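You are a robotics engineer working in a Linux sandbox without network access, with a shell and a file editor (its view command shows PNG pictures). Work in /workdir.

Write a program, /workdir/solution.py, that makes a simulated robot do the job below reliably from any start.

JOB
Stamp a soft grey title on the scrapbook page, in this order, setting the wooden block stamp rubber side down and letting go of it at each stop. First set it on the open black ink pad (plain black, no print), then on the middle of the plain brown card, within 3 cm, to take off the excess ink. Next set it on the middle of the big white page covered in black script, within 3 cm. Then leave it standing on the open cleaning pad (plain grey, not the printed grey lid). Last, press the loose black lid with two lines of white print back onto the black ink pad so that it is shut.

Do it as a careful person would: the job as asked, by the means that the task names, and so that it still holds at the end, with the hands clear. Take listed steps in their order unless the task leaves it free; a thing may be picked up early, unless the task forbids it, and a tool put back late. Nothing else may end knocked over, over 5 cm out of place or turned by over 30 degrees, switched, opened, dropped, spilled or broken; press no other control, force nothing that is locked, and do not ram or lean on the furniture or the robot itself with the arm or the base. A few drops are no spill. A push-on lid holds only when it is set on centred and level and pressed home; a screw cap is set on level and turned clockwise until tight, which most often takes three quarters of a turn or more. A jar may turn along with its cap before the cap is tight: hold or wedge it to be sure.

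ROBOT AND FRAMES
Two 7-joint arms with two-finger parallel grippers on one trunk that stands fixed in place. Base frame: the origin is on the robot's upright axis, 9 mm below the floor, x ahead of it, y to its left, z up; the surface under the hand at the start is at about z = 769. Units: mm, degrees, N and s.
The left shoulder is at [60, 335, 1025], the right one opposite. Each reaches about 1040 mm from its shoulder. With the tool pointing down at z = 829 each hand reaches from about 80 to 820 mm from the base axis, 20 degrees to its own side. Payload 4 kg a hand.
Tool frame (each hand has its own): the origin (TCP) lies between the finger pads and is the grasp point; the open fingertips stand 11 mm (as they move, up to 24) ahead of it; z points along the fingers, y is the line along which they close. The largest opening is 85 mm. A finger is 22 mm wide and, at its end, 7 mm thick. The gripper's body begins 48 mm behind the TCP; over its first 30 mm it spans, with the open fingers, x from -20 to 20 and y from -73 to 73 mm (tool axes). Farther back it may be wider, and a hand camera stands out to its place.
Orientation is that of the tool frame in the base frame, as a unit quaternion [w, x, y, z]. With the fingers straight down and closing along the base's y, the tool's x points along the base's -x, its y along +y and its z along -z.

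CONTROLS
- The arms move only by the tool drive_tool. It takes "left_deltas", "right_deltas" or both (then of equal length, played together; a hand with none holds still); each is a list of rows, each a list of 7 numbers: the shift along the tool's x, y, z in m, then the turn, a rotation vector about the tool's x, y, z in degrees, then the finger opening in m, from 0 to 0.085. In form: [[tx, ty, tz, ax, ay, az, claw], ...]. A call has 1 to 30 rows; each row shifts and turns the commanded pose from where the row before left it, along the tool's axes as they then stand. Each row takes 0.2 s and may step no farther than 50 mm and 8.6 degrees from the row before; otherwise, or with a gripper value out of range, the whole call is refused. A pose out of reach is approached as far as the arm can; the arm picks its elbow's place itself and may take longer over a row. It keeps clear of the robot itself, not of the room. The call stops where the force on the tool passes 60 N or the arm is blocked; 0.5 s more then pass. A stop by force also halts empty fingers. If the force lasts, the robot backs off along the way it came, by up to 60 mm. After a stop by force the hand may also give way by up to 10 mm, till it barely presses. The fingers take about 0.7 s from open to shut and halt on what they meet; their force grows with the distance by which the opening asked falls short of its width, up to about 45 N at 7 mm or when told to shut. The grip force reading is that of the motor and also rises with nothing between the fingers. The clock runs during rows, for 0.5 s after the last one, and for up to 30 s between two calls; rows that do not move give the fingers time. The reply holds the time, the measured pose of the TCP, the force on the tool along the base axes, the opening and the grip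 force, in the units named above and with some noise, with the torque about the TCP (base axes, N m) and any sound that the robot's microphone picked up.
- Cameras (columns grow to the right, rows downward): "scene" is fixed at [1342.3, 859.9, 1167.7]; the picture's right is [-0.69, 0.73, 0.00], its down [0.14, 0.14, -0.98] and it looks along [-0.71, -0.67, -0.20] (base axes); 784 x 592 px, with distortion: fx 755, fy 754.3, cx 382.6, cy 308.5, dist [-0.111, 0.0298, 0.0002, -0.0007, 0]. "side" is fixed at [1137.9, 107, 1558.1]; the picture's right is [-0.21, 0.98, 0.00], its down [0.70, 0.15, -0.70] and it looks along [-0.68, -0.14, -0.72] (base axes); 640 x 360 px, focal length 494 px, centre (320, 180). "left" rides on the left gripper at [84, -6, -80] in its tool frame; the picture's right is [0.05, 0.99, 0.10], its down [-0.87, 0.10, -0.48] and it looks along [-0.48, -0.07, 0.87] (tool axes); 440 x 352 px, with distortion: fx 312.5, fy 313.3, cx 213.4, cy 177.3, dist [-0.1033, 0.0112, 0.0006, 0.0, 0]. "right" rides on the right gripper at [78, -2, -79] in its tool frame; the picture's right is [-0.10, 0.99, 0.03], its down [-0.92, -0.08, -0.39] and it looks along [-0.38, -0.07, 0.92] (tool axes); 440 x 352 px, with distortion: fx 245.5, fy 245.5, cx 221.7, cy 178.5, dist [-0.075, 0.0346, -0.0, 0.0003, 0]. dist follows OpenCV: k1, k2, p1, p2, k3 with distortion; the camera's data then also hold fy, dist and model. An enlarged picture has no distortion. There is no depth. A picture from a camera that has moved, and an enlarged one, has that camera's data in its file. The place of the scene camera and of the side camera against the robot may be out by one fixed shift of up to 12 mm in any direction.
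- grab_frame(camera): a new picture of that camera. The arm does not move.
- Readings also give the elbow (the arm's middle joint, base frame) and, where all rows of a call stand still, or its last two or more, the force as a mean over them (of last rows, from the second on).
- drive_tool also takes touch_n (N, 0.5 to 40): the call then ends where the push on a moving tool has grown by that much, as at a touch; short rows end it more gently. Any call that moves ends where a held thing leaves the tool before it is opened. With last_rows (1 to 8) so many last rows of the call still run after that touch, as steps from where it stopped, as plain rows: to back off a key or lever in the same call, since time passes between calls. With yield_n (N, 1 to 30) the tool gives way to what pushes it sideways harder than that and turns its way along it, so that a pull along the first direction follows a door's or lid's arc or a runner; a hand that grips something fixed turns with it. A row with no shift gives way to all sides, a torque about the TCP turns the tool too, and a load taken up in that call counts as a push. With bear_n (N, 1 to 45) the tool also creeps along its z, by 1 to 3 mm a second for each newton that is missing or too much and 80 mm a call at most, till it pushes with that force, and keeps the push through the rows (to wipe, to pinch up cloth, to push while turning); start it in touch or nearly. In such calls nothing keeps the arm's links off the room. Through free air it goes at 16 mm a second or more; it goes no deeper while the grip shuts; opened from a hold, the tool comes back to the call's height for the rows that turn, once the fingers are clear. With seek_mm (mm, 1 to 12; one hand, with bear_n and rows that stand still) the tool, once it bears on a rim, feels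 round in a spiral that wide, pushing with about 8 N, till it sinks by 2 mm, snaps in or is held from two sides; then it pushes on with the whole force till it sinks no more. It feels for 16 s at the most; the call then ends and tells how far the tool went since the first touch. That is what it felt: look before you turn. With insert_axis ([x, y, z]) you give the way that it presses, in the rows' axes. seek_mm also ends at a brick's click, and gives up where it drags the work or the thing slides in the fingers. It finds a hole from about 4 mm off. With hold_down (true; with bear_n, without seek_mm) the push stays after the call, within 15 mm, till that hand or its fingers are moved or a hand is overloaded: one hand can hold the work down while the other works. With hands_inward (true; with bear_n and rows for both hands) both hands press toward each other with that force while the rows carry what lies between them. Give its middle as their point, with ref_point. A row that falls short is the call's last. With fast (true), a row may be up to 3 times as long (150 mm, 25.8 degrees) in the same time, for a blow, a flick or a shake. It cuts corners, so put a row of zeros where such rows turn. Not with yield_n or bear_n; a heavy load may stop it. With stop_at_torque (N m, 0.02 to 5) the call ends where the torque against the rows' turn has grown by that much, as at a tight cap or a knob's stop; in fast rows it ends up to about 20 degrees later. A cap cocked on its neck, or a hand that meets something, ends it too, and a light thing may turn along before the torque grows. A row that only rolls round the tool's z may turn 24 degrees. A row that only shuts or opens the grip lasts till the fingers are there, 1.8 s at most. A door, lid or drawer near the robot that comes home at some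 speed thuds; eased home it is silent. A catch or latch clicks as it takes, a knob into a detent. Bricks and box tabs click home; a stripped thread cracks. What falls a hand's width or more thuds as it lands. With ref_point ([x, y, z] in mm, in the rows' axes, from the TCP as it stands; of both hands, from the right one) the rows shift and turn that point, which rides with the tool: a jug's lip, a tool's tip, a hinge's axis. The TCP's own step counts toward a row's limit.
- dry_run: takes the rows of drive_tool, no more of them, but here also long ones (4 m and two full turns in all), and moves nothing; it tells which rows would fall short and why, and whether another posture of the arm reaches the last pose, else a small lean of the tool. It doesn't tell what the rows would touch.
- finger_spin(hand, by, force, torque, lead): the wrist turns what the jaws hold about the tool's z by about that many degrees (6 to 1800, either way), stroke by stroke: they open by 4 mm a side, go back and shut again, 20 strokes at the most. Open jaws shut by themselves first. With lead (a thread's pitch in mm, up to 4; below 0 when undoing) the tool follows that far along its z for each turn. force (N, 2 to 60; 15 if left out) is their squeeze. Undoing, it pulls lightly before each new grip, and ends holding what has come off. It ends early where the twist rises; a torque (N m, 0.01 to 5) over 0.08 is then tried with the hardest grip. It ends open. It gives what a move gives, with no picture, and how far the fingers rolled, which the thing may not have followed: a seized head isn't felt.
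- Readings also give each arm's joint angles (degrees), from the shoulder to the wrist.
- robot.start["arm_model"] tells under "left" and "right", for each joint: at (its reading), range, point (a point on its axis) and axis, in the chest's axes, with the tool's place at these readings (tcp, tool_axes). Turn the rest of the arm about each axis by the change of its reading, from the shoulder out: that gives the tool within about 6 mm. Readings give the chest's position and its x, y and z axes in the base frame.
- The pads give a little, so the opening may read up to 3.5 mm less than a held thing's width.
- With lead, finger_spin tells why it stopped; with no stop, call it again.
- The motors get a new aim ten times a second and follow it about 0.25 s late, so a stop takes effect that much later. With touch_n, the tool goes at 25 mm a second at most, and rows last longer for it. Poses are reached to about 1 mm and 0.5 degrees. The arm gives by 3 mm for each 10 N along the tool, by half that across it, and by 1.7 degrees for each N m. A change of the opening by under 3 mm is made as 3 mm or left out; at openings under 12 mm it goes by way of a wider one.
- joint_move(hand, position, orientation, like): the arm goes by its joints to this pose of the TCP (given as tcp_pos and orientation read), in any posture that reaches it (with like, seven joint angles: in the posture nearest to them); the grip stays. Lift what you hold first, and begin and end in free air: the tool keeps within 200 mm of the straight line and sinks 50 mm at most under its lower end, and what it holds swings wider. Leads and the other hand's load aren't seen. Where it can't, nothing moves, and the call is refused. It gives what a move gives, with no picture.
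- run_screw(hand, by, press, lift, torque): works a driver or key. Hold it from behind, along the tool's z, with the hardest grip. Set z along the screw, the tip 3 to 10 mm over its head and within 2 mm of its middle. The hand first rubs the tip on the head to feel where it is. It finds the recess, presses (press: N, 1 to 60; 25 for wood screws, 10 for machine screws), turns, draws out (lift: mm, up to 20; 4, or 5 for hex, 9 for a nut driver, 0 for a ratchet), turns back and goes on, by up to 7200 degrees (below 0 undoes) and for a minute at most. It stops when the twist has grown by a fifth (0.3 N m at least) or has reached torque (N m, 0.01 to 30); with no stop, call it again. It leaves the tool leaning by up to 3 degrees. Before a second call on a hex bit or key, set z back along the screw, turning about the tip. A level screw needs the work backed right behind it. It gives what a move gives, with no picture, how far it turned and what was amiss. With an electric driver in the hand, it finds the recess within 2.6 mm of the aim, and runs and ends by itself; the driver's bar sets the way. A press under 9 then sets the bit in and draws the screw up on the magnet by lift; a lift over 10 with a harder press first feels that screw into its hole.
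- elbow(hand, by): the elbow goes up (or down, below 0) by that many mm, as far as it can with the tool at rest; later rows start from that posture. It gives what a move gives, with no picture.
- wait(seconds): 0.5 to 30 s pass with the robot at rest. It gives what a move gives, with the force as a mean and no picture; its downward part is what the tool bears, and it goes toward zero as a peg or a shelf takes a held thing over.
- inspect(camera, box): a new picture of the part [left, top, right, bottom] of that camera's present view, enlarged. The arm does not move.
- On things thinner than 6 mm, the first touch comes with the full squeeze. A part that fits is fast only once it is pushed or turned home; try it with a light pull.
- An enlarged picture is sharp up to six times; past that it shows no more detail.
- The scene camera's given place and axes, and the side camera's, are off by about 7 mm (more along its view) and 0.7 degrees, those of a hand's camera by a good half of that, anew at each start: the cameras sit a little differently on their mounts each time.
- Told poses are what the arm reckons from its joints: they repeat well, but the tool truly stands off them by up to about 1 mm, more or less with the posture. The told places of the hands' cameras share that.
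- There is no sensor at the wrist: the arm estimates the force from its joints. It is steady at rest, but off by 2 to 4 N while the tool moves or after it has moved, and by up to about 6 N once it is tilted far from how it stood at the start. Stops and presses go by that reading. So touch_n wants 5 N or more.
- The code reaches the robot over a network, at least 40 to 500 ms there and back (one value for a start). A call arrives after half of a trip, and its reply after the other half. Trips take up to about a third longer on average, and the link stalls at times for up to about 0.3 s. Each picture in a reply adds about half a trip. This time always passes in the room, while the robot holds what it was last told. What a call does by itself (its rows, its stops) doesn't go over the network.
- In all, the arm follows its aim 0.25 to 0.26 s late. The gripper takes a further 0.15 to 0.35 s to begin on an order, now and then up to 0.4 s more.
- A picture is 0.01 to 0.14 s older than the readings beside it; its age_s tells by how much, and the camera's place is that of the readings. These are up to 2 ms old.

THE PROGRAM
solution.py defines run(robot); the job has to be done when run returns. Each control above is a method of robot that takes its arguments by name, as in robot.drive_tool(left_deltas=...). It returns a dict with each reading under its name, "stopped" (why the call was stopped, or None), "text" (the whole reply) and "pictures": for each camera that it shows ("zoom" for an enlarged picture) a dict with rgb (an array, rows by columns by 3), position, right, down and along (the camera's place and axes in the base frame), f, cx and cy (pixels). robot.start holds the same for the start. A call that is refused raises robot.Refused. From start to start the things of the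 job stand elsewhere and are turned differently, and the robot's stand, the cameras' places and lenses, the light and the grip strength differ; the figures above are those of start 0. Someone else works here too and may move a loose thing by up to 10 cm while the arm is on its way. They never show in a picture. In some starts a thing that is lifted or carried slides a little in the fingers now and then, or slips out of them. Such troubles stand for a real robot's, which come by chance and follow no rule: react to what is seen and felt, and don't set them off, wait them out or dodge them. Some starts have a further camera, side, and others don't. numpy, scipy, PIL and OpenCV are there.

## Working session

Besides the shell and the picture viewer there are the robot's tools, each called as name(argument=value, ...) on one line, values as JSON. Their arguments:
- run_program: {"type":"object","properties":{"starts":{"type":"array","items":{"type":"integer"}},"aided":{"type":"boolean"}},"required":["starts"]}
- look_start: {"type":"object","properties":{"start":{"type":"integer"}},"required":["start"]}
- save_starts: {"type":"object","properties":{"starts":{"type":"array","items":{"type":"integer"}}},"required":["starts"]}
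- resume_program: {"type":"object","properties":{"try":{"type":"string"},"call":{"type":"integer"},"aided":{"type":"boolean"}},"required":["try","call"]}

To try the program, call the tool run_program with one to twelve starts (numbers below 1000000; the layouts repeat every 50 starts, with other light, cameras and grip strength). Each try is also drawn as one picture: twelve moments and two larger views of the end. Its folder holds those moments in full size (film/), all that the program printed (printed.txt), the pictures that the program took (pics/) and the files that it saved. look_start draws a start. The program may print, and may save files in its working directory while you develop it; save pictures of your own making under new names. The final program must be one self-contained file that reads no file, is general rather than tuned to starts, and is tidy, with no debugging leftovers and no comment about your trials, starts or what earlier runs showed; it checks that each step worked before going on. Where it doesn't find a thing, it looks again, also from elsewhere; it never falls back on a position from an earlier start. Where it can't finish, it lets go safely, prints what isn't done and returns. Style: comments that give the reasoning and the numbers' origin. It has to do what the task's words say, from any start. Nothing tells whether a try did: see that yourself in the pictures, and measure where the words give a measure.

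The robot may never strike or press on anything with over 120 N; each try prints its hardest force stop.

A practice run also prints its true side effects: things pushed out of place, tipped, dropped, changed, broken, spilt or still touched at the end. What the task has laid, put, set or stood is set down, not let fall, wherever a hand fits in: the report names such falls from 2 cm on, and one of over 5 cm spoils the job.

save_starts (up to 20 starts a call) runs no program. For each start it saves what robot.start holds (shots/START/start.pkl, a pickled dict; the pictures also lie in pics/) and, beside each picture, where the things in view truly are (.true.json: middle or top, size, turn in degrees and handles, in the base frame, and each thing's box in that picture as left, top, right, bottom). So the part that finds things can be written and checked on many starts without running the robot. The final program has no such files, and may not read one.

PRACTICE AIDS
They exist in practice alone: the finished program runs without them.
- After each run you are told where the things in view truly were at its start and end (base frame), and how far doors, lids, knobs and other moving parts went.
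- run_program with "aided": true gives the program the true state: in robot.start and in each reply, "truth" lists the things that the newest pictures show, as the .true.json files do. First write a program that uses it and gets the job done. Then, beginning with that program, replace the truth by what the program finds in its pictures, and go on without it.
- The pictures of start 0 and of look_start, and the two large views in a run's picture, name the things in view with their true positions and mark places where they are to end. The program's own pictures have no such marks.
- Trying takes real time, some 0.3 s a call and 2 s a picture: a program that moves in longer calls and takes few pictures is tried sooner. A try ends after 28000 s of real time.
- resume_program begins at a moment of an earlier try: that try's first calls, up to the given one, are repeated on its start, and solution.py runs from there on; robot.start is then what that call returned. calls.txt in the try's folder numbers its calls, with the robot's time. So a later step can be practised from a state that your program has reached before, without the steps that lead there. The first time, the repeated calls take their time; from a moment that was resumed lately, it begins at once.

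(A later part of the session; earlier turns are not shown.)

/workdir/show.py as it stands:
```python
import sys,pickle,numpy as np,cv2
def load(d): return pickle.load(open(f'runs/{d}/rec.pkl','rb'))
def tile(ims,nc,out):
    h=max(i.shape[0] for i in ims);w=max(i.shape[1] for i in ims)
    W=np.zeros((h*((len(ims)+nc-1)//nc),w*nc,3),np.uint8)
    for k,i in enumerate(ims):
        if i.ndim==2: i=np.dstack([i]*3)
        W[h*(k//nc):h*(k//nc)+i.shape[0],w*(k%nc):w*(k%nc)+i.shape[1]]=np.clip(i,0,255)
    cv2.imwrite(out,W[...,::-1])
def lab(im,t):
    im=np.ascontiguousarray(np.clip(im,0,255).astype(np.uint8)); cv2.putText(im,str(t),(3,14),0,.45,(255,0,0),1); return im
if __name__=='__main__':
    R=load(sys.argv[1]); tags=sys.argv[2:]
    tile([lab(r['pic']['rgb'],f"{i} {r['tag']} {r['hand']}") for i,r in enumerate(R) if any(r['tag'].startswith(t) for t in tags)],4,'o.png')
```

```bash
cd /workdir && sed -n 880,1330p main.py
```

```text
        for ahead in (0, 35, -35):
            point = thing.top + turn(tool_yaw(hand.axes)) @ [ahead, 0, 0]
            hand.go(hand.viewpoint(point, CLOSE, hand.axes))
            if self.see(hand, thing):
                return
        raise Retry(f"the {thing.name} isn't where it was left")

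    # ------------------------------------------------------------ choosing a grip

    def effort(self, hand, point, yaw, lean):
        """Strain of working at a point, more where a leaning hand lies low over clutter."""
        back = -np.stack([np.cos(np.radians(yaw)), np.sin(np.radians(yaw)), 0 * yaw], -1)
        slope = np.radians(max(lean, 1))
        low = (90 + 45 / np.sin(slope)) * np.tan(slope)  # so far back it is under a mug's height
        clutter = sum(self.map.clutter_at(point + back * way) for way in np.arange(80, low, 30))
        return hand.strain(point + UP * 25, yaw, lean) + 1.5 * clutter

    def crowded(self, thing, quarter):
        """Whether an open finger would come down on a pad or the lid beside the thing."""
        half = thing.size[1 - quarter % 2] / 2
        tips = [(x, side * (half + y), 0) for x, y, side in product((-12, 0, 12), (4, 18), (-1, 1))]
        tips = thing.top + np.array(tips) @ turn(thing.yaw + 90 * quarter).T
        return any((2 * abs((tips - other.top) @ other.axes) - 5 < other.size)[:, :2].all(1).any()
                   for other in (self.pad, self.cleaner, self.lid)
                   if other is not thing and other.top[2] > thing.top[2] - thing.size[2] + 4)

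    def way_to_set(self, hand, thing, target, quarter, lean):
        """The cost and the hand's heading of the best way to set the thing on the target."""
        angles = np.arange(0, 360, 180 if thing is self.lid else 10)
        yaws = wrap(target.yaw + angles + 90 * quarter)
        costs = (self.effort(hand, target.top, yaws, lean)
                 + ((yaws - wrap(thing.yaw + 90 * quarter)) / 150) ** 2)
        if target.size[2]:  # lengthwise, the stamp has the most felt around it
            costs += np.minimum((wrap(angles, 180) / 30) ** 2, 4)
        return costs.min(), yaws[costs.argmin()]

    def plan(self, thing, target):
        """Hand, grip and lean that do for both ends: the lean stays, to keep the thing level."""
        plans = []
        for hand, quarter, lean in product(self.hands, range(4), range(4, 63, 3)):
            cost = self.effort(hand, thing.top, wrap(thing.yaw + 90 * quarter), lean)
            if np.isfinite(cost):
                cost += self.way_to_set(hand, thing, target, quarter, lean)[0]
                # The stamp sits best by its long sides; the lid, crosswise, hides the least.
                cost += 1.5 * (quarter % 2 == (thing is self.stamp)) + 8 * self.crowded(thing, quarter)
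                cost += ((lean - 20) / 18) ** 2 + apart(hand.tcp, thing.top) / 600
                plans.append(Plan(cost + 2 * self.tried[hand, quarter], hand, quarter, lean))
        plans = [plan for plan in plans if np.isfinite(plan.cost)]
        if not plans:
            raise GiveUp(f"no arm reaches both the {thing.name} and the {target.name}")
        return min(plans, key=lambda plan: plan.cost)

    def plan_tipping(self, fallen):
        """A grip on the fallen stamp, and the place, heading and lean at which to let it go.

        The lean changes by a quarter turn at best; from 64 degrees on the stamp rocks the rest
        of the way. Where neither is in reach, it is first brought nearer as it lies.
        """
        options = []
        # Not on the page, where it would print; and by the ink pad, since farther off the top
        # of something tall and white could pass for the table.
        bare = [place for place in self.map.bare if apart(place, self.pad.top) < 250
                and all(apart(place, thing.top) > 90 for thing in self.blocks[:-1])]
        for hand in self.hands:
            near = [place for place in bare if hand.strain(place, heading(place - hand.shoulder), -16) < 9]
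            near = sorted(near, key=lambda place: apart(place, fallen.top))[:8] or [fallen.top]
            for quarter, lean, tip, place in product((1, 3), range(-20, 61, 4), (0, 64, 72, 80), near):
                yaw, end = wrap(fallen.yaw + 90 * quarter), lean + tip * (quarter - 2)
                if not -20 <= end <= 60:  # past these, the camera or the wrist nears the table
                    continue
                yaws = heading(place - hand.shoulder) + np.arange(-90, 91, 15)
                costs = (self.effort(hand, fallen.top, yaw, lean) + self.effort(hand, place, yaws, end)
                         + hand.strain((fallen.top + place) / 2, (yaw + yaws) / 2, (lean + end) / 2)
                         + (80 - tip) / 8 + 50 * (tip == 0) + apart(place, fallen.top) / 200)
                options.append((Plan(costs.min(), hand, quarter, lean), place, yaws[costs.argmin()], end))
        options = [option for option in options if np.isfinite(option[0].cost)]
        if not options:
            raise GiveUp("the stamp fell over where no arm can stand it up")
        return min(options, key=lambda option: option[0].cost)

    # ------------------------------------------------------------ moving things

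    def approach(self, thing, target):
        """Bring a hand over the thing and look; plan anew if it no longer lies as it did."""
        for _ in range(4):
            plan = self.plan(thing, target)
            hand, top, yaw = self.use(plan.hand), thing.top, thing.yaw
            axes = tool_axes(yaw + 90 * plan.quarter, plan.lean)
            hand.rise(CLOSE)
            hand.go(hand.viewpoint(top, CLOSE, axes), axes)
            self.check(hand, thing)
            if apart(thing.top, top) < 20 and abs(wrap(thing.yaw - yaw)) < 8:
                return plan
        raise Retry(f"the {thing.name} doesn't stay in one place")

    def take(self, thing, plan):
        """Grip the thing where it lies. Gives its seat: its top and axes in the tool's frame."""
        hand, width = plan.hand, thing.size[1 - plan.quarter % 2]
        base = thing.axes if tilt(thing.axes) > LEVEL else turn(thing.yaw)
        axes = base @ tool_axes(90 * plan.quarter, plan.lean)
        # The lowest corner of the fingertips goes 6 mm over the stamp's foot, clear of the ink,
        # and 2 mm over the flat lid's; the part of the pads that grips is then at the middle.
        over, pads, lift = (2, [-5, 0, -3], 0.5) if thing is self.lid else (6, [0, 0, -9], 3)
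        corner = axes @ [np.copysign(10, -plan.lean), 0, fingertip(width)]
        pads = axes @ (pads + UP * fingertip(width))
        normal = base[:, 2]
        tcp = thing.top - pads + normal * (over - thing.size[2] + (pads - corner) @ normal)
        hand.opening = min(width + 16, OPEN)
        hand.go(tcp + UP * (CLOSE - 40), axes)
        hand.reach(tcp + UP * (thing.size[2] + 8), axes)
        if hand.lower(tcp[2], 3):
            if hand.tcp[2] > tcp[2] + thing.size[2] / 2:
                raise Retry(f"the fingers met something beside the {thing.name}")
            hand.go(hand.tcp + UP * 3)
        # The tips swing forward as they shut. Rising meanwhile keeps them from squeezing the
        # thing down, which would shove light paper out from under it.
        if hand.opening > width + 8:
            hand.open(width + 8)
        hand.opening = width - 8  # 7 mm short of the width gives the full grip
        seat = hand.axes.T @ (thing.top - hand.tcp), hand.axes.T @ thing.axes
        hand.drive(hand.rows(hand.tcp + UP * lift, axes, lift / 7.5, False), touch_n=30)
        hand.drive(hand.still(2))
        if abs(hand.width - width) > 4:
            raise Retry(f"the fingers missed the {thing.name}")
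        hand.holds = hand.width
        return seat

    def seat_in_hand(self, hand, thing, seat):
        """The held thing's top and axes in the tool's frame, seen anew: it may have slid."""
        top, axes = hand.tcp + hand.axes @ seat[0], hand.axes @ seat[1]
        view = hand.look()
        _, top, axes = thing.face.search(view, top, axes, 30, range(-12, 13, 4))
        view = hand.zoom(view, corners(top, axes, thing.size, 7))
        score, top, axes = thing.face.refine(view, top, axes)
        if score < 0.45:
            return seat
        if thing is self.lid:  # in the air it has no shadow beside it, so its edges show best
            top, axes = outline(view, top, axes, thing.size, 1, reach=2)
        return hand.axes.T @ (top - hand.tcp), hand.axes.T @ axes

    def detour(self, start, end):
        """A point to pass on the way, so that a thing which slipped would land on nothing that
        tips it, nor on the page's middle before its turn."""
        shun = [thing.top for thing in self.blocks + [self.page]
                if min(apart(thing.top, start), apart(thing.top, end)) > 90]
        aside = np.cross(UP, end - start) / max(apart(start, end), 1)

        def cost(offset):
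            via = (start + end) / 2 + aside * offset
            path = np.r_[np.linspace(start, via, 15), np.linspace(via, end, 15)]
            return abs(offset) / 5 + sum(max(80 - apart(path, point).min(), 0) for point in shun)

        offset = min(range(-100, 101, 20), key=cost)
        return [(start + end) / 2 + aside * offset] if offset else []

    def carry(self, thing, target, plan, seat):
        """Carry the thing low up to the target and see that anew. Gives the heading to set it by."""
        hand = plan.hand
        # Its foot passes 22 mm over the table: over the shut pads' 15 mm, yet a short way to fall.
        # The lid goes over the stamp on its pad too, where that stands near the way.
        way = np.linspace(thing.top, target.top, 20)
        foot = 48 if thing is self.lid and apart(way, self.stamp.top).min() < 150 else 22
        height = foot + thing.size[2] - (hand.axes @ seat[0])[2]
        hand.rise(height)
        # It may have been moved by 10 cm; a picture from here shows about 8 cm to each side.
        offsets = [(0, 0), (-70, 0), (-40, 70), (50, 50), (50, -50), (-40, -70)]
        missed = 0
        for _ in range(len(offsets) + 3):
            cost, yaw = self.way_to_set(hand, thing, target, plan.quarter, plan.lean)
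            if not np.isfinite(cost) or missed == len(offsets):
                break
            axes, before = tool_axes(yaw, plan.lean), (target.top, target.yaw)
            tcp = (self.lookout(hand, thing, target, seat, axes, height)
                   + turn(yaw) @ [*offsets[missed], 0])
            for via in self.detour(hand.tcp, tcp):
                hand.go(via, tool_axes((yaw + tool_yaw(hand.axes)) / 2, plan.lean), step=20)
            hand.go(tcp, axes, step=20)
            thing.top, thing.axes = hand.tcp + hand.axes @ seat[0], hand.axes @ seat[1]
            if not self.see(hand, target, cover=thing):
                missed += 1
            elif missed or apart(target.top, before[0]) > 12 or abs(wrap(target.yaw - before[1], 180)) > 6:
                missed = 0
            else:
                return yaw + wrap(target.yaw - before[1], 180)
        raise Retry(f"the {target.name} isn't where it was")

    @staticmethod
    def lookout(hand, thing, target, seat, axes, height):
        """The TCP from which the camera sees the target just past the held thing."""
        ahead = turn(tool_yaw(axes))[:, 0]
        eye = axes @ hand.eye
        held = corners(axes @ seat[0], axes @ seat[1], thing.size) - eye
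        hidden = (eye + held * (target.size[2] - height - eye[2]) / held[:, 2:]) @ ahead
        depth = min(np.ptp(corners(target.top, target.axes, target.size) @ ahead) / 2, 50)
        return np.r_[(target.top - ahead * (hidden.max() + depth + 8))[:2], hand.table + height]

    @staticmethod
    def holding_at(seat, top, axes):
        """The tool's pose that brings the held thing to this one."""
        tool = axes @ seat[1].T
        return top - tool @ seat[0], tool

    def hover(self, hand, thing, seat, top, level):
        """Bring the held thing level just over a pose. Gives its seat, as seen there."""
        for gap in (12, 5):
            seat = self.seat_in_hand(hand, thing, seat)
            hand.reach(*self.holding_at(seat, top + UP * gap, level))
        return seat

    def set_stamp(self, hand, target, seat, level):
        stamp, top = self.stamp, target.top + UP * self.stamp.size[2]
        tcp, _ = self.holding_at(self.hover(hand, stamp, seat, top, level), top, level)
        stamp.top, stamp.axes = top, level
        # Let go just over it, by the errors of camera and arm together: pressed down in the
        # grip, the stamp would bear on one edge and shove the paper out from under it.
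        if hand.lower(tcp[2] + 2.5):
            hand.go(hand.tcp + UP * 2)

    def set_lid(self, hand, pad, seat, level):
        """The lid has less play on the pad than the arm's 1 mm, so hook one corner over the rim,
        draw it against the pad, which lines up with it, and only then lower the rest."""
        lid, top, hand.heard = self.lid, pad.top + UP * self.lid.size[2], ""
        sides = np.sign((hand.shoulder - top) @ level) * [1, 1, 0]
        corner = level @ sides
        seat = self.hover(hand, lid, seat, top + corner * 3, level)
        lid.top, lid.axes = top, level
        # Set off by 3 mm it can't sink in, so a touch gives the height of the rim.
        if not hand.lower(hand.tcp[2] - 13, 1):
            raise Retry("the ink pad wasn't under the lid")
        rim = top[2] = (hand.tcp + hand.axes @ seat[0])[2]
        # That corner dips by 5 mm, while the two next to it stay 1.5 mm over the rim.
        dipped = level @ rotation(np.degrees(np.cross(UP, 5 * sides / lid.size)))
        for out, over, axes in ((3, 2, dipped), (-1.2, 1.5, dipped), (-2, -3, level)):
            pose = self.holding_at(seat, top + corner * out + UP * over, axes)
            hand.drive(hand.rows(*pose, 1, False), touch_n=2 * TOUCH)
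        hand.lower(hand.tcp[2] - 5, 0.7)
        top[2] = (hand.tcp + hand.axes @ seat[0])[2]
        if top[2] > rim - 2:  # centred, it sinks by about 4 mm before it has to be pressed
            raise Retry("it didn't sink over the rim")

    @staticmethod
    def let_go(hand):
        hand.holds = None
        hand.open(hand.width + 16)
        hand.rise(CLOSE)

    @staticmethod
    def touch(hand, thing, force):
        """Bring the shut fingertips down on the thing's middle, up to that force."""
        top, yaw = thing.top, heading(thing.top - hand.shoulder)
        leans = np.arange(4, 63, 2)  # the more upright, the less the arm's give drags it sideways
        axes = tool_axes(yaw, leans[np.argmin(hand.strain(top + UP * 25, yaw, leans) + leans / 8)])
        tcp = top - axes @ [-9, 0, fingertip(0)]  # leaning, the tips touch with their rear corner
        hand.opening = 0
        hand.go(np.r_[tcp[:2], hand.table + CLOSE], axes)
        hand.reach(tcp + UP * 8, axes)
        if not hand.lower(tcp[2] - 9, 1, force):
            raise Retry("it wasn't under the fingers")

    def stand_up(self, hand, near):
        """If the stamp lies fallen near that place, turn it toward its rubber. True if it did."""
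        glimpse = spot_fallen(hand, self.stamp, near)
        if not glimpse:
            return False
        hand.aim(glimpse.top, CLOSE)  # only from straight above does it show which face is up
        fallen = spot_fallen(hand, self.stamp, glimpse.top)
        if not fallen or apart(fallen.top, glimpse.top) > 40:
            return False
        self.stamp.top, self.stamp.axes = fallen.top, fallen.axes
        plan, place, yaw, lean = self.plan_tipping(fallen)
        hand, axes = self.use(plan.hand), tool_axes(yaw, lean)
        seat = self.take(fallen, plan)
        box = corners(axes @ seat[0], axes @ seat[1], fallen.size)
        tcp = np.r_[(place - box.mean(0))[:2], hand.table + 1.5 - box[:, 2].min()]
        hand.go(hand.tcp + UP * 22)
        hand.reach(tcp + UP * 22, axes)
        self.stamp.top = np.r_[place[:2], hand.table + self.stamp.size[2]]
        hand.lower(tcp[2], 2)
        self.let_go(hand)
        return True

    def move(self, thing, target):
        """Take the thing, set it on the target, let go and look at it there."""
        plan = self.approach(thing, target)
        hand = plan.hand
        self.tried[hand, plan.quarter] += 1
        seat = self.take(thing, plan)
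        source = hand.tcp - UP, hand.axes, thing.top, thing.axes
        try:
            level = turn(self.carry(thing, target, plan, seat) - 90 * plan.quarter)
            (self.set_stamp if thing is self.stamp else self.set_lid)(hand, target, seat, level)
        except Retry:
            if hand.holds:  # put it back, to search with an empty hand
                tcp, axes, thing.top, thing.axes = source
                hand.rise(tcp[2] - hand.table + 25)
                hand.go(np.r_[tcp[:2], hand.tcp[2]], axes, step=20)
                hand.lower(tcp[2], 3)
                self.let_go(hand)
            raise
        self.let_go(hand)
        self.check(hand, thing)
        return hand

    def free_hands(self):
        """Set down what is still held, open the fingers and lift them clear."""
        for hand in self.hands:
            if hand.holds:
                hand.holds = None
                hand.lower(hand.table, 2)
            if hand.tcp[2] < hand.table + CLOSE - 10:
                self.let_go(hand)
            hand.opening = OPEN

    def recover(self, thing, target=None):
        """After a failed try, free the hands and find the thing and its target anew."""
        here = min((hand.tcp for hand in self.hands), key=lambda tcp: tcp[2])
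        self.free_hands()
        if not target:
            return
        # What slipped lies some way back from where the hand stopped.
        before, way = thing.top, apart(thing.top, here)
        self.search(thing, *(before + (here - before) * [1, 1, 0] * (1 - back / way)
                             for back in (50, 150) if back < way))
        shift = thing.top - before
        if target.size[2] and apart(before, target.top) < 15 < apart(shift, 0) and abs(shift[2]) < 3:
            target.top = target.top + shift * [1, 1, 0]  # as high as before: its pad went along
        elif apart(thing.top, target.top) > 70:  # else the thing hides it
            self.search(target)

    def persist(self, attempt, *things):
        """Try a step until its check passes."""
        self.tried.clear()
        trouble = None
        for _ in range(TRIES):
            try:
                if trouble:
                    self.recover(*things)
                return attempt(*things)
            except Retry as retry:
                trouble = str(retry)
            print(f"Trouble with the {things[0].name}: {trouble}. Looking again.")
        raise GiveUp(trouble)

    # ------------------------------------------------------------ the steps

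    def stands_on(self, hand, target):
        """Whether the stamp, just seen, is upright on the target's middle."""
        stamp = self.stamp
        rests = tilt(stamp.axes) < 10 and abs(stamp.top[2] - stamp.size[2] - target.top[2]) < 5
        # On a pad its height shows that the pad is under it; paper has to be seen.
        if not target.size[2] and not self.see(hand, target, cover=stamp):
            hand.aim(target.top, WIDE)
            if not self.see(hand, target, cover=stamp):
                self.search(target)
        # 12 mm keeps the rubber on the felt; 20 mm is safely within the 3 cm asked for.
        return rests and apart(stamp.top, target.top) < (12 if target.size[2] else 20)

    def try_stamp(self, stamp, target):
        hand = self.move(stamp, target)
        if not self.stands_on(hand, target):
            raise Retry("it doesn't stand on the middle")
        # Its own weight is too little to pass ink on. Each press prints, so there is just one.
        self.touch(self.use(hand), stamp, self.push)
        hand.rise(CLOSE)

    def card_is_printed(self):
        card, hand = self.card, self.search(self.card)
        view = hand.zoom(hand.look(), corners(card.top, card.axes, card.size))
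        grey, seen = view.sample(view.grey, grid(card.top, card.axes, (70, 60), 0.5))
        strokes = cv2.morphologyEx(blur(grey, 1), cv2.MORPH_BLACKHAT, np.ones((9, 9))) * seen
        return (strokes > 0.2).sum() > 100  # 25 square mm, about a quarter of the title's ink

    def check_print(self):
        """Grey hardly shows among the script, but the card tells whether the stamp took ink.
        If it didn't, the page is still blank too, and the round is done again more firmly."""
        if self.card_is_printed():
            return
        self.push *= 2
        for target in (self.pad, self.card, self.page):
            self.persist(self.try_stamp, self.stamp, target)
        if not self.card_is_printed():
            print("The stamp was set down and pressed at each stop, but the title didn't print.")

    def try_keep(self, stamp, target):
        """At the end the stamp must still stand where it was left."""
        hand = self.nearest_hand(stamp.top)
        hand.aim(stamp.top, CLOSE)
        self.check(hand, stamp)
        if not self.stands_on(hand, target):
            self.try_stamp(stamp, target)

    def lid_gap(self, hand):
        """How far the lid, just seen, is over its shut height, where it overlaps the pad by 5 mm."""
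        if tilt(self.lid.axes) > 2.2 or apart(self.lid.top, self.pad.top) > 15:
            return np.inf
        return abs(self.lid.top[2] - hand.table - (self.pad.size[2] + self.lid.size[2] - 5))

    def press_lid(self, hand):
        """Press the lid's middle until it snaps."""
        self.touch(hand, self.lid, TOUCH)
        middle = hand.tcp[:2]
        # The arm gives, so the force grows with each 4 mm asked; a push fit takes 45 N at most.
        for _ in range(14):
            pressing = hand.rows(np.r_[middle, hand.tcp[2] - 4], hand.axes, 1, False)
            if hand.drive(pressing) or hand.force[2] > (12 if "snap" in hand.heard else 50):
                break
        hand.rise(CLOSE)

    def try_lid(self, lid, pad):
        hand = self.nearest_hand(lid.top)
        if self.lid_gap(hand) > 3.2:  # half way from sunk over the rim to lying on it
            hand = self.move(lid, pad)
            if self.lid_gap(hand) > 3.2:
                raise Retry("it doesn't sit on the pad")
        pad.top = np.r_[lid.top[:2], pad.top[2]]
        self.press_lid(hand)
        self.check(hand, lid)
        # Unpressed it stands 1.3 mm higher, which is near the camera's limit; the snap is surer.
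        if self.lid_gap(hand) > (2.5 if "snap" in hand.heard else 0.6):
            raise Retry("it didn't go home")

    def run(self):
        def stop_on(target):
            return (f"setting the stamp on the {target.name}",
                    lambda: self.persist(self.try_stamp, self.stamp, target))

        steps = [("finding the things", self.get_ready),
                 stop_on(self.pad), stop_on(self.card), stop_on(self.page),
                 ("checking the print", self.check_print),
                 stop_on(self.cleaner),
                 ("shutting the ink pad", lambda: self.persist(self.try_lid, self.lid, self.pad)),
                 ("checking that the stamp still stands on the cleaning pad",
                  lambda: self.persist(self.try_keep, self.stamp, self.cleaner))]
        troubles = (GiveUp, Retry, self.robot.Refused)
        for done, (name, step) in enumerate(steps):
            try:
                step()
            except troubles as trouble:
                print(f"Stopped: {trouble}. Not done: {'; '.join(s[0] for s in steps[done:])}.")
                break
            print(f"Done: {name}.")
        for tidy in (self.free_hands, *(hand.rest for hand in self.hands)):
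            try:
                tidy()
            except troubles as trouble:
                print(f"A hand may not be clear: {trouble}.")


def run(robot):
    Job(robot).run()
```

```bash
cd /workdir && cat dbg.py mk.sh rec.py x_shot.py shots.py ev.sh sm.sh lg.sh ed.py
```

```text
# ======== test wrapper
import pickle as _pk, time as _tm, builtins as _bi
_LOG=[];_REC=[];_T={};_TAG=['']
_N={'stamp':'road trip stamp','ink pad':'black ink pad','black lid':'black ink pad lid','brown card':'kraft card','page':'script scrapbook page','cleaning pad':'stamp cleaning pad'}
np.set_printoptions(suppress=True,linewidth=200,precision=2)
def _log(*a): _LOG.append(' '.join(str(x) for x in a))
def print(*a):
    _log('PRINT',*a)
    if not str(a[0]).startswith('Done'): _bi.print(*a)
def _truth(r):
    t=r.get('truth'); t=t['things'] if isinstance(t,dict) else t
    for x in t or []:
        o=_T.get(x['name'])
        if o and 'pennant' not in x['name'] and (np.linalg.norm(np.subtract(o['centre'],x['centre']))>1.8 or abs(o.get('tilt',0)-x.get('tilt',0))>2): _log('      MOVED',x['name'],o['centre'],o.get('yaw'),'->',x['centre'],x.get('yaw'),x.get('tilt'))
        _T[x['name']]=x
def _err(name,top,axes):
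    t=_T.get(_N.get(name))
    if not t or top is None: return ''
    c=np.r_[t['centre'][:2],t['top_z'] if 'top_z' in t else t['centre'][2]+t['size'][2]/2]
    return f"ERR {top-c} yaw {wrap(heading(axes[:,0])-t['yaw'],180) if 'yaw' in t else 0:.1f} tilt {tilt(axes):.1f}/{t.get('tilt')}"
class _Robot:
    def __init__(s,r): s.r=r; s.start=r.start; s.Refused=r.Refused; _truth(r.start); s.n=0
    def __getattr__(s,k):
        def f(**kw):
            r=getattr(s.r,k)(**kw); s.n+=1
            if k in('drive_tool','joint_move'):
                h=kw.get('hand') or ('left' if 'left_deltas' in kw else 'right'); A=Rotation.from_quat(np.roll(r[h+'_orientation'],-1)).as_matrix()
                ex={a:b for a,b in r.items() if not a.startswith(('left_','right_','left joints','right joints','chest','text','pictures','truth','time','stopped'))}
                _log('   ',s.n,r['time'],k[0],h,len(kw.get(h+'_deltas',[])),r[h+'_tcp_pos'],round(tool_yaw(A)),round(np.degrees(np.arctan2(A[2,0],-A[2,2]))),'F',r[h+'_force'],'w',r[h+'_width'],'q',np.round(r[h+'_joint angles']).astype(int),[a for a in kw if 'deltas' not in a] or '',(r['stopped'] or '')[:70],ex or '')
            _truth(r); return r
        return f
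_vi=View.__init__
def _v(s,hand,pic):
    _vi(s,hand,pic); p=dict(pic); p['rgb']=cv2.imencode('.png',np.asarray(pic['rgb'],np.uint8))[1]
    _REC.append(dict(tag=_TAG[0],hand=hand.name,pic=p,w=hand.width,p=hand.tcp,R=hand.axes,T={k:_T[k] for k in _N.values() if k in _T},holds=hand.holds,known={t.name:(t.top,t.axes) for t in _JOB[0].blocks+[_JOB[0].page]})); s.id=len(_REC)-1
View.__init__=_v
def _wrap(o,n,fmt,tag=None):
    f=o[n] if isinstance(o,dict) else getattr(o,n)
    def g(*a,**k):
        if tag: _TAG[0]=tag(*a,**k)
        r=f(*a,**k); m=fmt(r,*a,**k)
        if m: _log(n.upper(),m)
        return r
    if isinstance(o,dict): o[n]=g
    else: setattr(o,n,g)
_G=globals()
_wrap(Job,'see',lambda r,s,h,t,*a,**k:f"{t.name} {r} #{len(_REC)-1} {t.top} {'' if t.top is None else (round(t.yaw,1),round(t.top[2]-h.table,1),round(tilt(t.axes),1))} {_err(t.name,t.top,t.axes)}".replace('np.float64',''),lambda s,h,t,*a,**k:'see '+t.name)
_wrap(Job,'survey',lambda *a:'',lambda *a:'survey')
_wrap(Job,'search_page',lambda r,s:f"{s.page.top} {_err('page',s.page.top,s.page.axes)}",lambda *a:'page')
_wrap(Job,'calibrate',lambda r,s,h,v:f"{h.name} {r} {h.mount} {h.table:.1f} true {_T.get('script scrapbook page',{}).get('top_z')}",lambda *a:'calib')
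_wrap(Job,'plan',lambda r,s,t,g,*a,**k:r and f"{t.name}>{g.name} {r.cost:.1f} {r.hand.name} q{r.quarter} lean {r.lean}")
_wrap(Job,'seat_in_hand',lambda r,s,h,t,seat,*a,**k:f"#{len(_REC)-1} {r[0]} d {r[0]-seat[0]} {rotation_vector(r[1]@seat[1].T)} {_err(t.name,h.tcp+h.axes@r[0],h.axes@r[1])}",lambda s,h,t,*a,**k:'held '+t.name)
_wrap(_G,'spot_fallen',lambda r,s,*a:f"#{len(_REC)-1} {r and (r.size,r.top,round(r.yaw))} {_T.get('road trip stamp',{}).get('centre')}",lambda *a:'fallen')
_wrap(Job,'plan_tipping',lambda r,s,*a:f"{r[0].cost:.1f} {r[0].hand.name} q{r[0].quarter} lean {r[0].lean} -> {r[1].round()} {r[2]:.0f} {r[3]}")
_wrap(Job,'lid_gap',lambda r,*a:f"{r:.2f}")
_wrap(Face,'search',lambda r,s,v,*a:f"  #{v.id} {r[0]:.2f}")
_wrap(Face,'refine',lambda r,s,v,*a:f"  #{v.id} {r[0]:.2f}")
_wrap(_G,'spot',lambda r,v,ts:len(ts)<4 and f"  #{v.id} {[[(round(a,2),b[:2].round().tolist()) for a,b,c in r[t][:3]] for t in ts]}")
_wrap(_G,'outline',lambda r,v,top,axes,*a,**k:f"  #{v.id} {axes.T@(r[0]-top)} {heading((axes.T@r[1])[:,0]):.2f}")
_JOB=[]
def run(robot):
    t=_tm.process_time()
    try:
        _JOB[:]=[Job(_Robot(robot))]; _JOB[0].run()
    except Exception:
        import traceback; print(traceback.format_exc())
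    _log('CPU',round(_tm.process_time()-t),'pics',len(_REC))
    open('log.txt','w').write('\n'.join(_LOG)+'\n'); _pk.dump((_REC,{h.name:(h.mount,h.table) for h in _JOB[0].hands}),open('rec2.pkl','wb'))
cat main.py dbg.py $1 > solution.py
import pickle,numpy as np,cv2,sys,types
import main
from show import tile,lab
np.set_printoptions(suppress=True,linewidth=200,precision=2)
N={'stamp':'road trip stamp','ink pad':'black ink pad','black lid':'black ink pad lid','brown card':'kraft card','page':'script scrapbook page','cleaning pad':'stamp cleaning pad'}
def load(d):
    R,C=pickle.load(open(f'runs/{d}/rec2.pkl','rb'))
    for i,r in enumerate(R): r['cal']=C[r['hand']]; r['i']=i; r['zoom']='dist' not in r['pic']
    return R
def view(r):
    p=dict(r['pic']); p['rgb']=cv2.imdecode(p['rgb'],1)
    return main.View(types.SimpleNamespace(name=r['hand'],width=r['w'],tcp=r['p'],axes=r['R'],mount=r['cal'][0],table=r['cal'][1]),p)
def job():
    s=pickle.load(open('shots/0/start.pkl','rb')); return main.Job(types.SimpleNamespace(start=s))
def tru(r,k):
    t=r['T'].get(N[k])
    if t is None: return None
    if 'corners' in t:
        c=np.array(t['corners']); e=sorted([c[1]-c[0],c[2]-c[1]],key=lambda a:-np.linalg.norm(a))
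        return np.r_[t['centre'][:2],t['top_z']],main.turn(main.heading(e[0]))
    return np.r_[t['centre'][:2],t['centre'][2]+t['size'][2]/2],main.turn(t['yaw'])
if __name__=='__main__':
    R=load(sys.argv[1]); ids=[j for a in sys.argv[2:] for j in (range(int(a.split('-')[0]),int(a.split('-')[-1])+1))]
    tile([lab((lambda v:(v.rgb-8)*np.dstack([1+0*v.free,1+0*v.free,2-v.free]))(view(R[i])),f"{i} {R[i]['tag']}") for i in ids],4,'o.png')
OLD=['009_start%d'%i for i in (1,26,17,2,19,21,13,28,33,10)]+['006_start14']
def load_old(d):
    R=pickle.load(open(f'runs/{d}/rec.pkl','rb')); M,Z=pickle.load(open('cal.pkl','rb'))[d]
    for i,r in enumerate(R): r['cal']=M[r['hand']],Z[r['hand']]; r['i']=i; r['zoom']='dist' not in r['pic']; r['pic']['rgb']=cv2.imencode('.png',r['pic']['rgb'])[1]
    return R

_tk=Job.try_keep
def _keep(s,*a):
    _tk(s,*a)
    for t in (s.cleaner,s.pad,s.page,s.card):
        h=s.nearest_hand(t.top); h.aim(t.top,CLOSE,lean=-10 if t.size[2] else 25); _TAG[0]='shot'; h.zoom(h.look(),corners(t.top,t.axes,(80,70,0)))
    l,p=_T['black ink pad lid'],_T['black ink pad']; _log('PRINT lid-pad',np.subtract(l['centre'],p['centre']),l['tilt'],round(wrap(l['yaw']-p['yaw'],180)))
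Job.try_keep=_keep
_wrap(Job,'try_stamp',lambda r,s,st,t:f"{t.name} {(np.subtract(_T['road trip stamp']['centre'],_T[_N[t.name]]['centre'])).astype(int).tolist()}")
from rec import *
import glob
ims=[]
for d in sorted(glob.glob('runs/'+sys.argv[1]+'*')):
    ims+=[lab(cv2.resize(view(r).rgb-8,None,fx=.7,fy=.7,interpolation=cv2.INTER_AREA),f"{d[9:]} {r['i']}") for r in load(d[5:]) if r['tag']=='shot' and r['zoom']]
tile(ims,4,'o.png')
# notable events of runs
for d in runs/$1*; do echo "== $d $(grep CPU $d/log.txt) t=$(grep -E '^ +[0-9]+ [0-9.]+ [dj] ' $d/log.txt | tail -1 | awk '{print $2}') reach=$(grep -c 'out of reach' $d/log.txt) jm=$(grep -cE '^ +[0-9]+ [0-9.]+ j ' $d/log.txt) gaps $(grep LID_GAP $d/log.txt | awk '{printf $2" "}') snap=$(grep -c snap $d/log.txt)"
grep -nE "PRINT [^D]|SEE .* False|CALIBRATE .* False|MOVED (kraft|script|stamp clean)" $d/log.txt | sed -E 's/None//g; s/\.0//g; s/ +/ /g; s/(False #[0-9]+).*/\1/' | cut -c1-130; done
# summary of a run's log
grep -E "^(CALIB|SEE|PLAN|PRINT|LID_GAP|CPU|SEARCH_PAGE)" runs/$1/log.txt | sed -E 's/\[[^]]*\] \(\(/(/; s/[()]//g; s/ +/ /g; s/SEE (.*) False (#[0-9]+).*/SEE \1 False \2/' | cut -c1-${2:-110}
sed -n "$2p" runs/$1/log.txt | sed -E 's/ q \[[^]]*\]//; s/ +/ /g; s/\((left|right) hand\)//' | cut -c1-${3:-150}
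def ed(*pairs,f='main.py'):
    s=open(f).read()
    for a,b in zip(pairs[::2],pairs[1::2]):
        assert s.count(a)==1,(s.count(a),a)
        s=s.replace(a,b)
    open(f,'w').write(s)
def between(a,b,new,f='main.py'):
    s=open(f).read(); assert s.count(a)==1,(s.count(a),a); i=s.index(a); j=s.index(b,i+1)
    open(f,'w').write(s[:i]+new+s[j:])
```

```bash
cd /workdir && grep -nE "SPOT|SEE|PRINT" runs/023_start17/log.txt | sed -n 1,90p | cut -c1-170; python3 rec.py 023_start17 54-57 70-71 106-107 139-142
```

```text
42:SPOT   #26 [[(0.43, [464.0, -463.0])]]
44:SEE brown card True #27 [ 463.74 -461.93  759.32] ((3.5), (0.0), (0.0)) ERR [-0.26  0.07  0.32] yaw 0.0 tilt 0.0/None
46:SPOT   #28 [[(0.46, [908.0, -99.0])]]
48:SEE cleaning pad True #29 [909.34 -98.89 771.32] ((7.7), (12.0), (0.0)) ERR [ 0.34 -0.89  0.32] yaw -0.3 tilt 0.0/0
50:SPOT   #30 [[(0.76, [690.0, -0.0]), (0.71, [565.0, 14.0]), (0.36, [909.0, -97.0])]]
52:SEE black lid True #31 [688.34   0.58 767.32] ((90.6), (8.0), (0.0)) ERR [-0.66 -0.42  0.32] yaw -0.4 tilt 0.0/0
54:SPOT   #32 [[(0.8, [564.0, 15.0])]]
56:SEE ink pad True #33 [563.88  14.49 771.32] ((63.6), (12.0), (0.0)) ERR [0.88 0.49 0.32] yaw -0.4 tilt 0.0/0
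58:SPOT   #34 [[(0.44, [440.0, -38.0])]]
60:SEE stamp True #35 [440.02 -37.49 785.32] ((26.7), (26.0), (0.0)) ERR [0.02 0.51 0.32] yaw -0.3 tilt 0.0/0
61:PRINT Done: finding the things.
68:SEE stamp True #37 [440.37 -37.76 785.32] ((26.7), (26.0), (0.0)) ERR [0.37 0.24 0.32] yaw -0.3 tilt 0.0/0
76:PRINT Trouble with the stamp: the fingers missed the stamp. Looking again.
84:SEE stamp True #39 [466.02  16.03 785.32] ((27.6), (26.0), (0.0)) ERR [0.02 0.03 0.32] yaw -0.4 tilt 0.0/0
86:SPOT   #40 [[(0.8, [563.0, 14.0])]]
88:SEE ink pad True #41 [563.81  14.15 771.32] ((63.6), (12.0), (0.0)) ERR [0.81 0.15 0.32] yaw -0.4 tilt 0.0/0
95:SEE stamp True #43 [466.09  15.88 785.32] ((27.6), (26.0), (0.0)) ERR [ 0.09 -0.12  0.32] yaw -0.4 tilt 0.0/0
107:SPOT   #44 [[(0.82, [564.0, 14.0])]]
109:SEE ink pad True #45 [563.92  14.02 771.32] ((63.6), (12.0), (0.0)) ERR [0.92 0.02 0.32] yaw -0.4 tilt 0.0/0
129:SEE stamp True #51 [564.42  14.96 797.32] ((63.0), (38.0), (0.0)) ERR [ 0.42 -0.04  0.32] yaw -0.0 tilt 0.0/0
135:PRINT Done: setting the stamp on the ink pad.
142:SEE stamp True #53 [564.51  15.19 797.32] ((63.0), (38.0), (0.0)) ERR [0.51 0.19 0.32] yaw -0.0 tilt 0.0/0
156:SPOT   #54 [[(0.27, [464.0, -462.0])]]
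157:SEE brown card False #54 [ 463.74 -461.93  759.32] ((3.5), (0.0), (0.0)) ERR [-0.26  0.07  0.32] yaw 0.0 tilt 0.0/None
160:SPOT   #55 [[]]
161:SEE brown card False #55 [ 463.74 -461.93  759.32] ((3.5), (0.0), (0.0)) ERR [-0.26  0.07  0.32] yaw 0.0 tilt 0.0/None
164:SPOT   #56 [[(0.19, [465.0, -462.0])]]
165:SEE brown card False #56 [ 463.74 -461.93  759.32] ((3.5), (0.0), (0.0)) ERR [-0.26  0.07  0.32] yaw 0.0 tilt 0.0/None
168:SPOT   #57 [[(0.25, [463.0, -462.0])]]
169:SEE brown card False #57 [ 463.74 -461.93  759.32] ((3.5), (0.0), (0.0)) ERR [-0.26  0.07  0.32] yaw 0.0 tilt 0.0/None
172:SPOT   #58 [[(0.32, [464.0, -462.0])]]
174:SEE brown card True #59 [ 463.85 -461.87  759.32] ((3.3), (0.0), (0.0)) ERR [-0.15  0.13  0.32] yaw 0.0 tilt 0.0/None
177:SPOT   #60 [[(0.27, [464.0, -463.0])]]
178:SEE brown card False #60 [ 463.85 -461.87  759.32] ((3.3), (0.0), (0.0)) ERR [-0.15  0.13  0.32] yaw 0.0 tilt 0.0/None
181:SPOT   #61 [[]]
182:SEE brown card False #61 [ 463.85 -461.87  759.32] ((3.3), (0.0), (0.0)) ERR [-0.15  0.13  0.32] yaw 0.0 tilt 0.0/None
185:SPOT   #62 [[(0.19, [464.0, -461.0])]]
186:SEE brown card False #62 [ 463.85 -461.87  759.32] ((3.3), (0.0), (0.0)) ERR [-0.15  0.13  0.32] yaw 0.0 tilt 0.0/None
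189:SPOT   #63 [[(0.24, [463.0, -461.0])]]
190:SEE brown card False #63 [ 463.85 -461.87  759.32] ((3.3), (0.0), (0.0)) ERR [-0.15  0.13  0.32] yaw 0.0 tilt 0.0/None
200:PRINT Trouble with the stamp: the brown card isn't where it was. Looking again.
206:SEE stamp True #65 [564.11  14.73 797.32] ((62.7), (38.0), (0.0)) ERR [ 0.11 -0.27  0.32] yaw -0.3 tilt 0.0/0
208:SPOT   #66 [[(0.43, [464.0, -461.0])]]
210:SEE brown card True #67 [ 463.88 -461.73  759.32] ((3.6), (0.0), (0.0)) ERR [-0.12  0.27  0.32] yaw 0.0 tilt 0.0/None
217:SEE stamp True #69 [564.29  14.88 797.32] ((62.6), (38.0), (0.0)) ERR [ 0.29 -0.12  0.32] yaw -0.4 tilt 0.0/0
231:SPOT   #70 [[(0.27, [465.0, -462.0])]]
232:SEE brown card False #70 [ 463.88 -461.73  759.32] ((3.6), (0.0), (0.0)) ERR [-0.12  0.27  0.32] yaw 0.0 tilt 0.0/None
235:SPOT   #71 [[]]
236:SEE brown card False #71 [ 463.88 -461.73  759.32] ((3.6), (0.0), (0.0)) ERR [-0.12  0.27  0.32] yaw 0.0 tilt 0.0/None
239:SPOT   #72 [[(0.19, [464.0, -463.0])]]
240:SEE brown card False #72 [ 463.88 -461.73  759.32] ((3.6), (0.0), (0.0)) ERR [-0.12  0.27  0.32] yaw 0.0 tilt 0.0/None
243:SPOT   #73 [[(0.24, [463.0, -463.0])]]
244:SEE brown card False #73 [ 463.88 -461.73  759.32] ((3.6), (0.0), (0.0)) ERR [-0.12  0.27  0.32] yaw 0.0 tilt 0.0/None
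247:SPOT   #74 [[(0.32, [464.0, -461.0])]]
249:SEE brown card True #75 [ 463.86 -461.69  759.32] ((3.3), (0.0), (0.0)) ERR [-0.14  0.31  0.32] yaw 0.0 tilt 0.0/None
252:SPOT   #76 [[(0.27, [465.0, -461.0])]]
253:SEE brown card False #76 [ 463.86 -461.69  759.32] ((3.3), (0.0), (0.0)) ERR [-0.14  0.31  0.32] yaw 0.0 tilt 0.0/None
256:SPOT   #77 [[]]
257:SEE brown card False #77 [ 463.86 -461.69  759.32] ((3.3), (0.0), (0.0)) ERR [-0.14  0.31  0.32] yaw 0.0 tilt 0.0/None
260:SPOT   #78 [[(0.19, [464.0, -462.0])]]
261:SEE brown card False #78 [ 463.86 -461.69  759.32] ((3.3), (0.0), (0.0)) ERR [-0.14  0.31  0.32] yaw 0.0 tilt 0.0/None
264:SPOT   #79 [[(0.24, [463.0, -462.0])]]
265:SEE brown card False #79 [ 463.86 -461.69  759.32] ((3.3), (0.0), (0.0)) ERR [-0.14  0.31  0.32] yaw 0.0 tilt 0.0/None
275:PRINT Trouble with the stamp: the brown card isn't where it was. Looking again.
281:SEE stamp True #81 [565.78  13.07 797.32] ((61.1), (38.0), (0.0)) ERR [0.78 0.07 0.32] yaw 0.1 tilt 0.0/0
284:SPOT   #82 [[(0.44, [463.0, -461.0])]]
286:SEE brown card True #83 [ 463.88 -461.64  759.32] ((3.5), (0.0), (0.0)) ERR [-0.12  0.36  0.32] yaw 0.0 tilt 0.0/None
293:SEE stamp True #85 [566.02  12.94 797.32] ((61.1), (38.0), (0.0)) ERR [ 1.02 -0.06  0.32] yaw 0.1 tilt 0.0/0
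307:SPOT   #86 [[(0.43, [464.0, -462.0])]]
309:SEE brown card True #87 [ 463.83 -461.81  759.32] ((3.6), (0.0), (0.0)) ERR [-0.17  0.19  0.32] yaw 0.0 tilt 0.0/None
329:SEE stamp True #93 [ 463.86 -461.61  785.32] ((23.3), (26.0), (0.0)) ERR [-0.14 -0.61 -0.68] yaw 0.3 tilt 0.0/0
330:SPOT   #94 [[(0.4, [463.0, -462.0])]]
332:SEE brown card True #95 [ 464.08 -462.05  759.32] ((3.5), (0.0), (0.0)) ERR [ 0.08 -1.05  0.32] yaw 0.0 tilt 0.0/None
338:PRINT Done: setting the stamp on the brown card.
345:SEE stamp True #97 [ 463.58 -461.41  785.32] ((23.3), (26.0), (0.0)) ERR [-0.42 -0.41 -0.68] yaw 0.3 tilt 0.0/0
358:SEE page True #98 [ 532.12 -243.08  759.32] ((0.0), (0.0), (0.0)) ERR [ 1.12 -1.08  0.32] yaw 0.0 tilt 0.0/None
378:SEE stamp True #104 [ 532.92 -242.02  785.32] ((50.1), (26.0), (0.0)) ERR [-0.08 -0.02 -0.68] yaw 0.1 tilt 0.0/0
380:SEE page True #105 [ 532.23 -243.04  759.32] ((0.0), (0.0), (0.0)) ERR [ 1.23 -1.04  0.32] yaw 0.0 tilt 0.0/None
386:PRINT Done: setting the stamp on the page.
389:SPOT   #106 [[(0.29, [462.0, -461.0])]]
390:SEE brown card False #106 [ 464.08 -462.05  759.32] ((3.5), (0.0), (0.0)) ERR [ 0.08 -1.05  0.32] yaw 0.0 tilt 0.0/None
392:SPOT   #107 [[(0.15, [464.0, -460.0])]]
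393:SEE brown card False #107 [ 464.08 -462.05  759.32] ((3.5), (0.0), (0.0)) ERR [ 0.08 -1.05  0.32] yaw 0.0 tilt 0.0/None
395:SPOT   #108 [[(0.39, [464.0, -461.0])]]
397:SEE brown card True #109 [ 463.81 -461.02  759.32] ((3.6), (0.0), (0.0)) ERR [-0.19 -0.02  0.32] yaw 0.0 tilt 0.0/None
398:PRINT Done: checking the print.
405:SEE stamp True #113 [ 533.17 -242.05  785.32] ((50.1), (26.0), (0.0)) ERR [ 0.17 -0.05 -0.68] yaw 0.1 tilt 0.0/0
417:SPOT   #114 [[(0.56, [908.0, -99.0]), (0.18, [896.0, -190.0])]]
419:SEE cleaning pad True #115 [909.59 -99.13 771.32] ((7.6), (12.0), (0.0)) ERR [ 0.59 -1.13  0.32] yaw -0.4 tilt 0.0/0
439:SEE stamp True #121 [909.85 -99.29 797.32] ((19.5), (38.0), (0.0)) ERR [-0.15 -1.29  0.32] yaw -0.5 tilt 0.0/0
```

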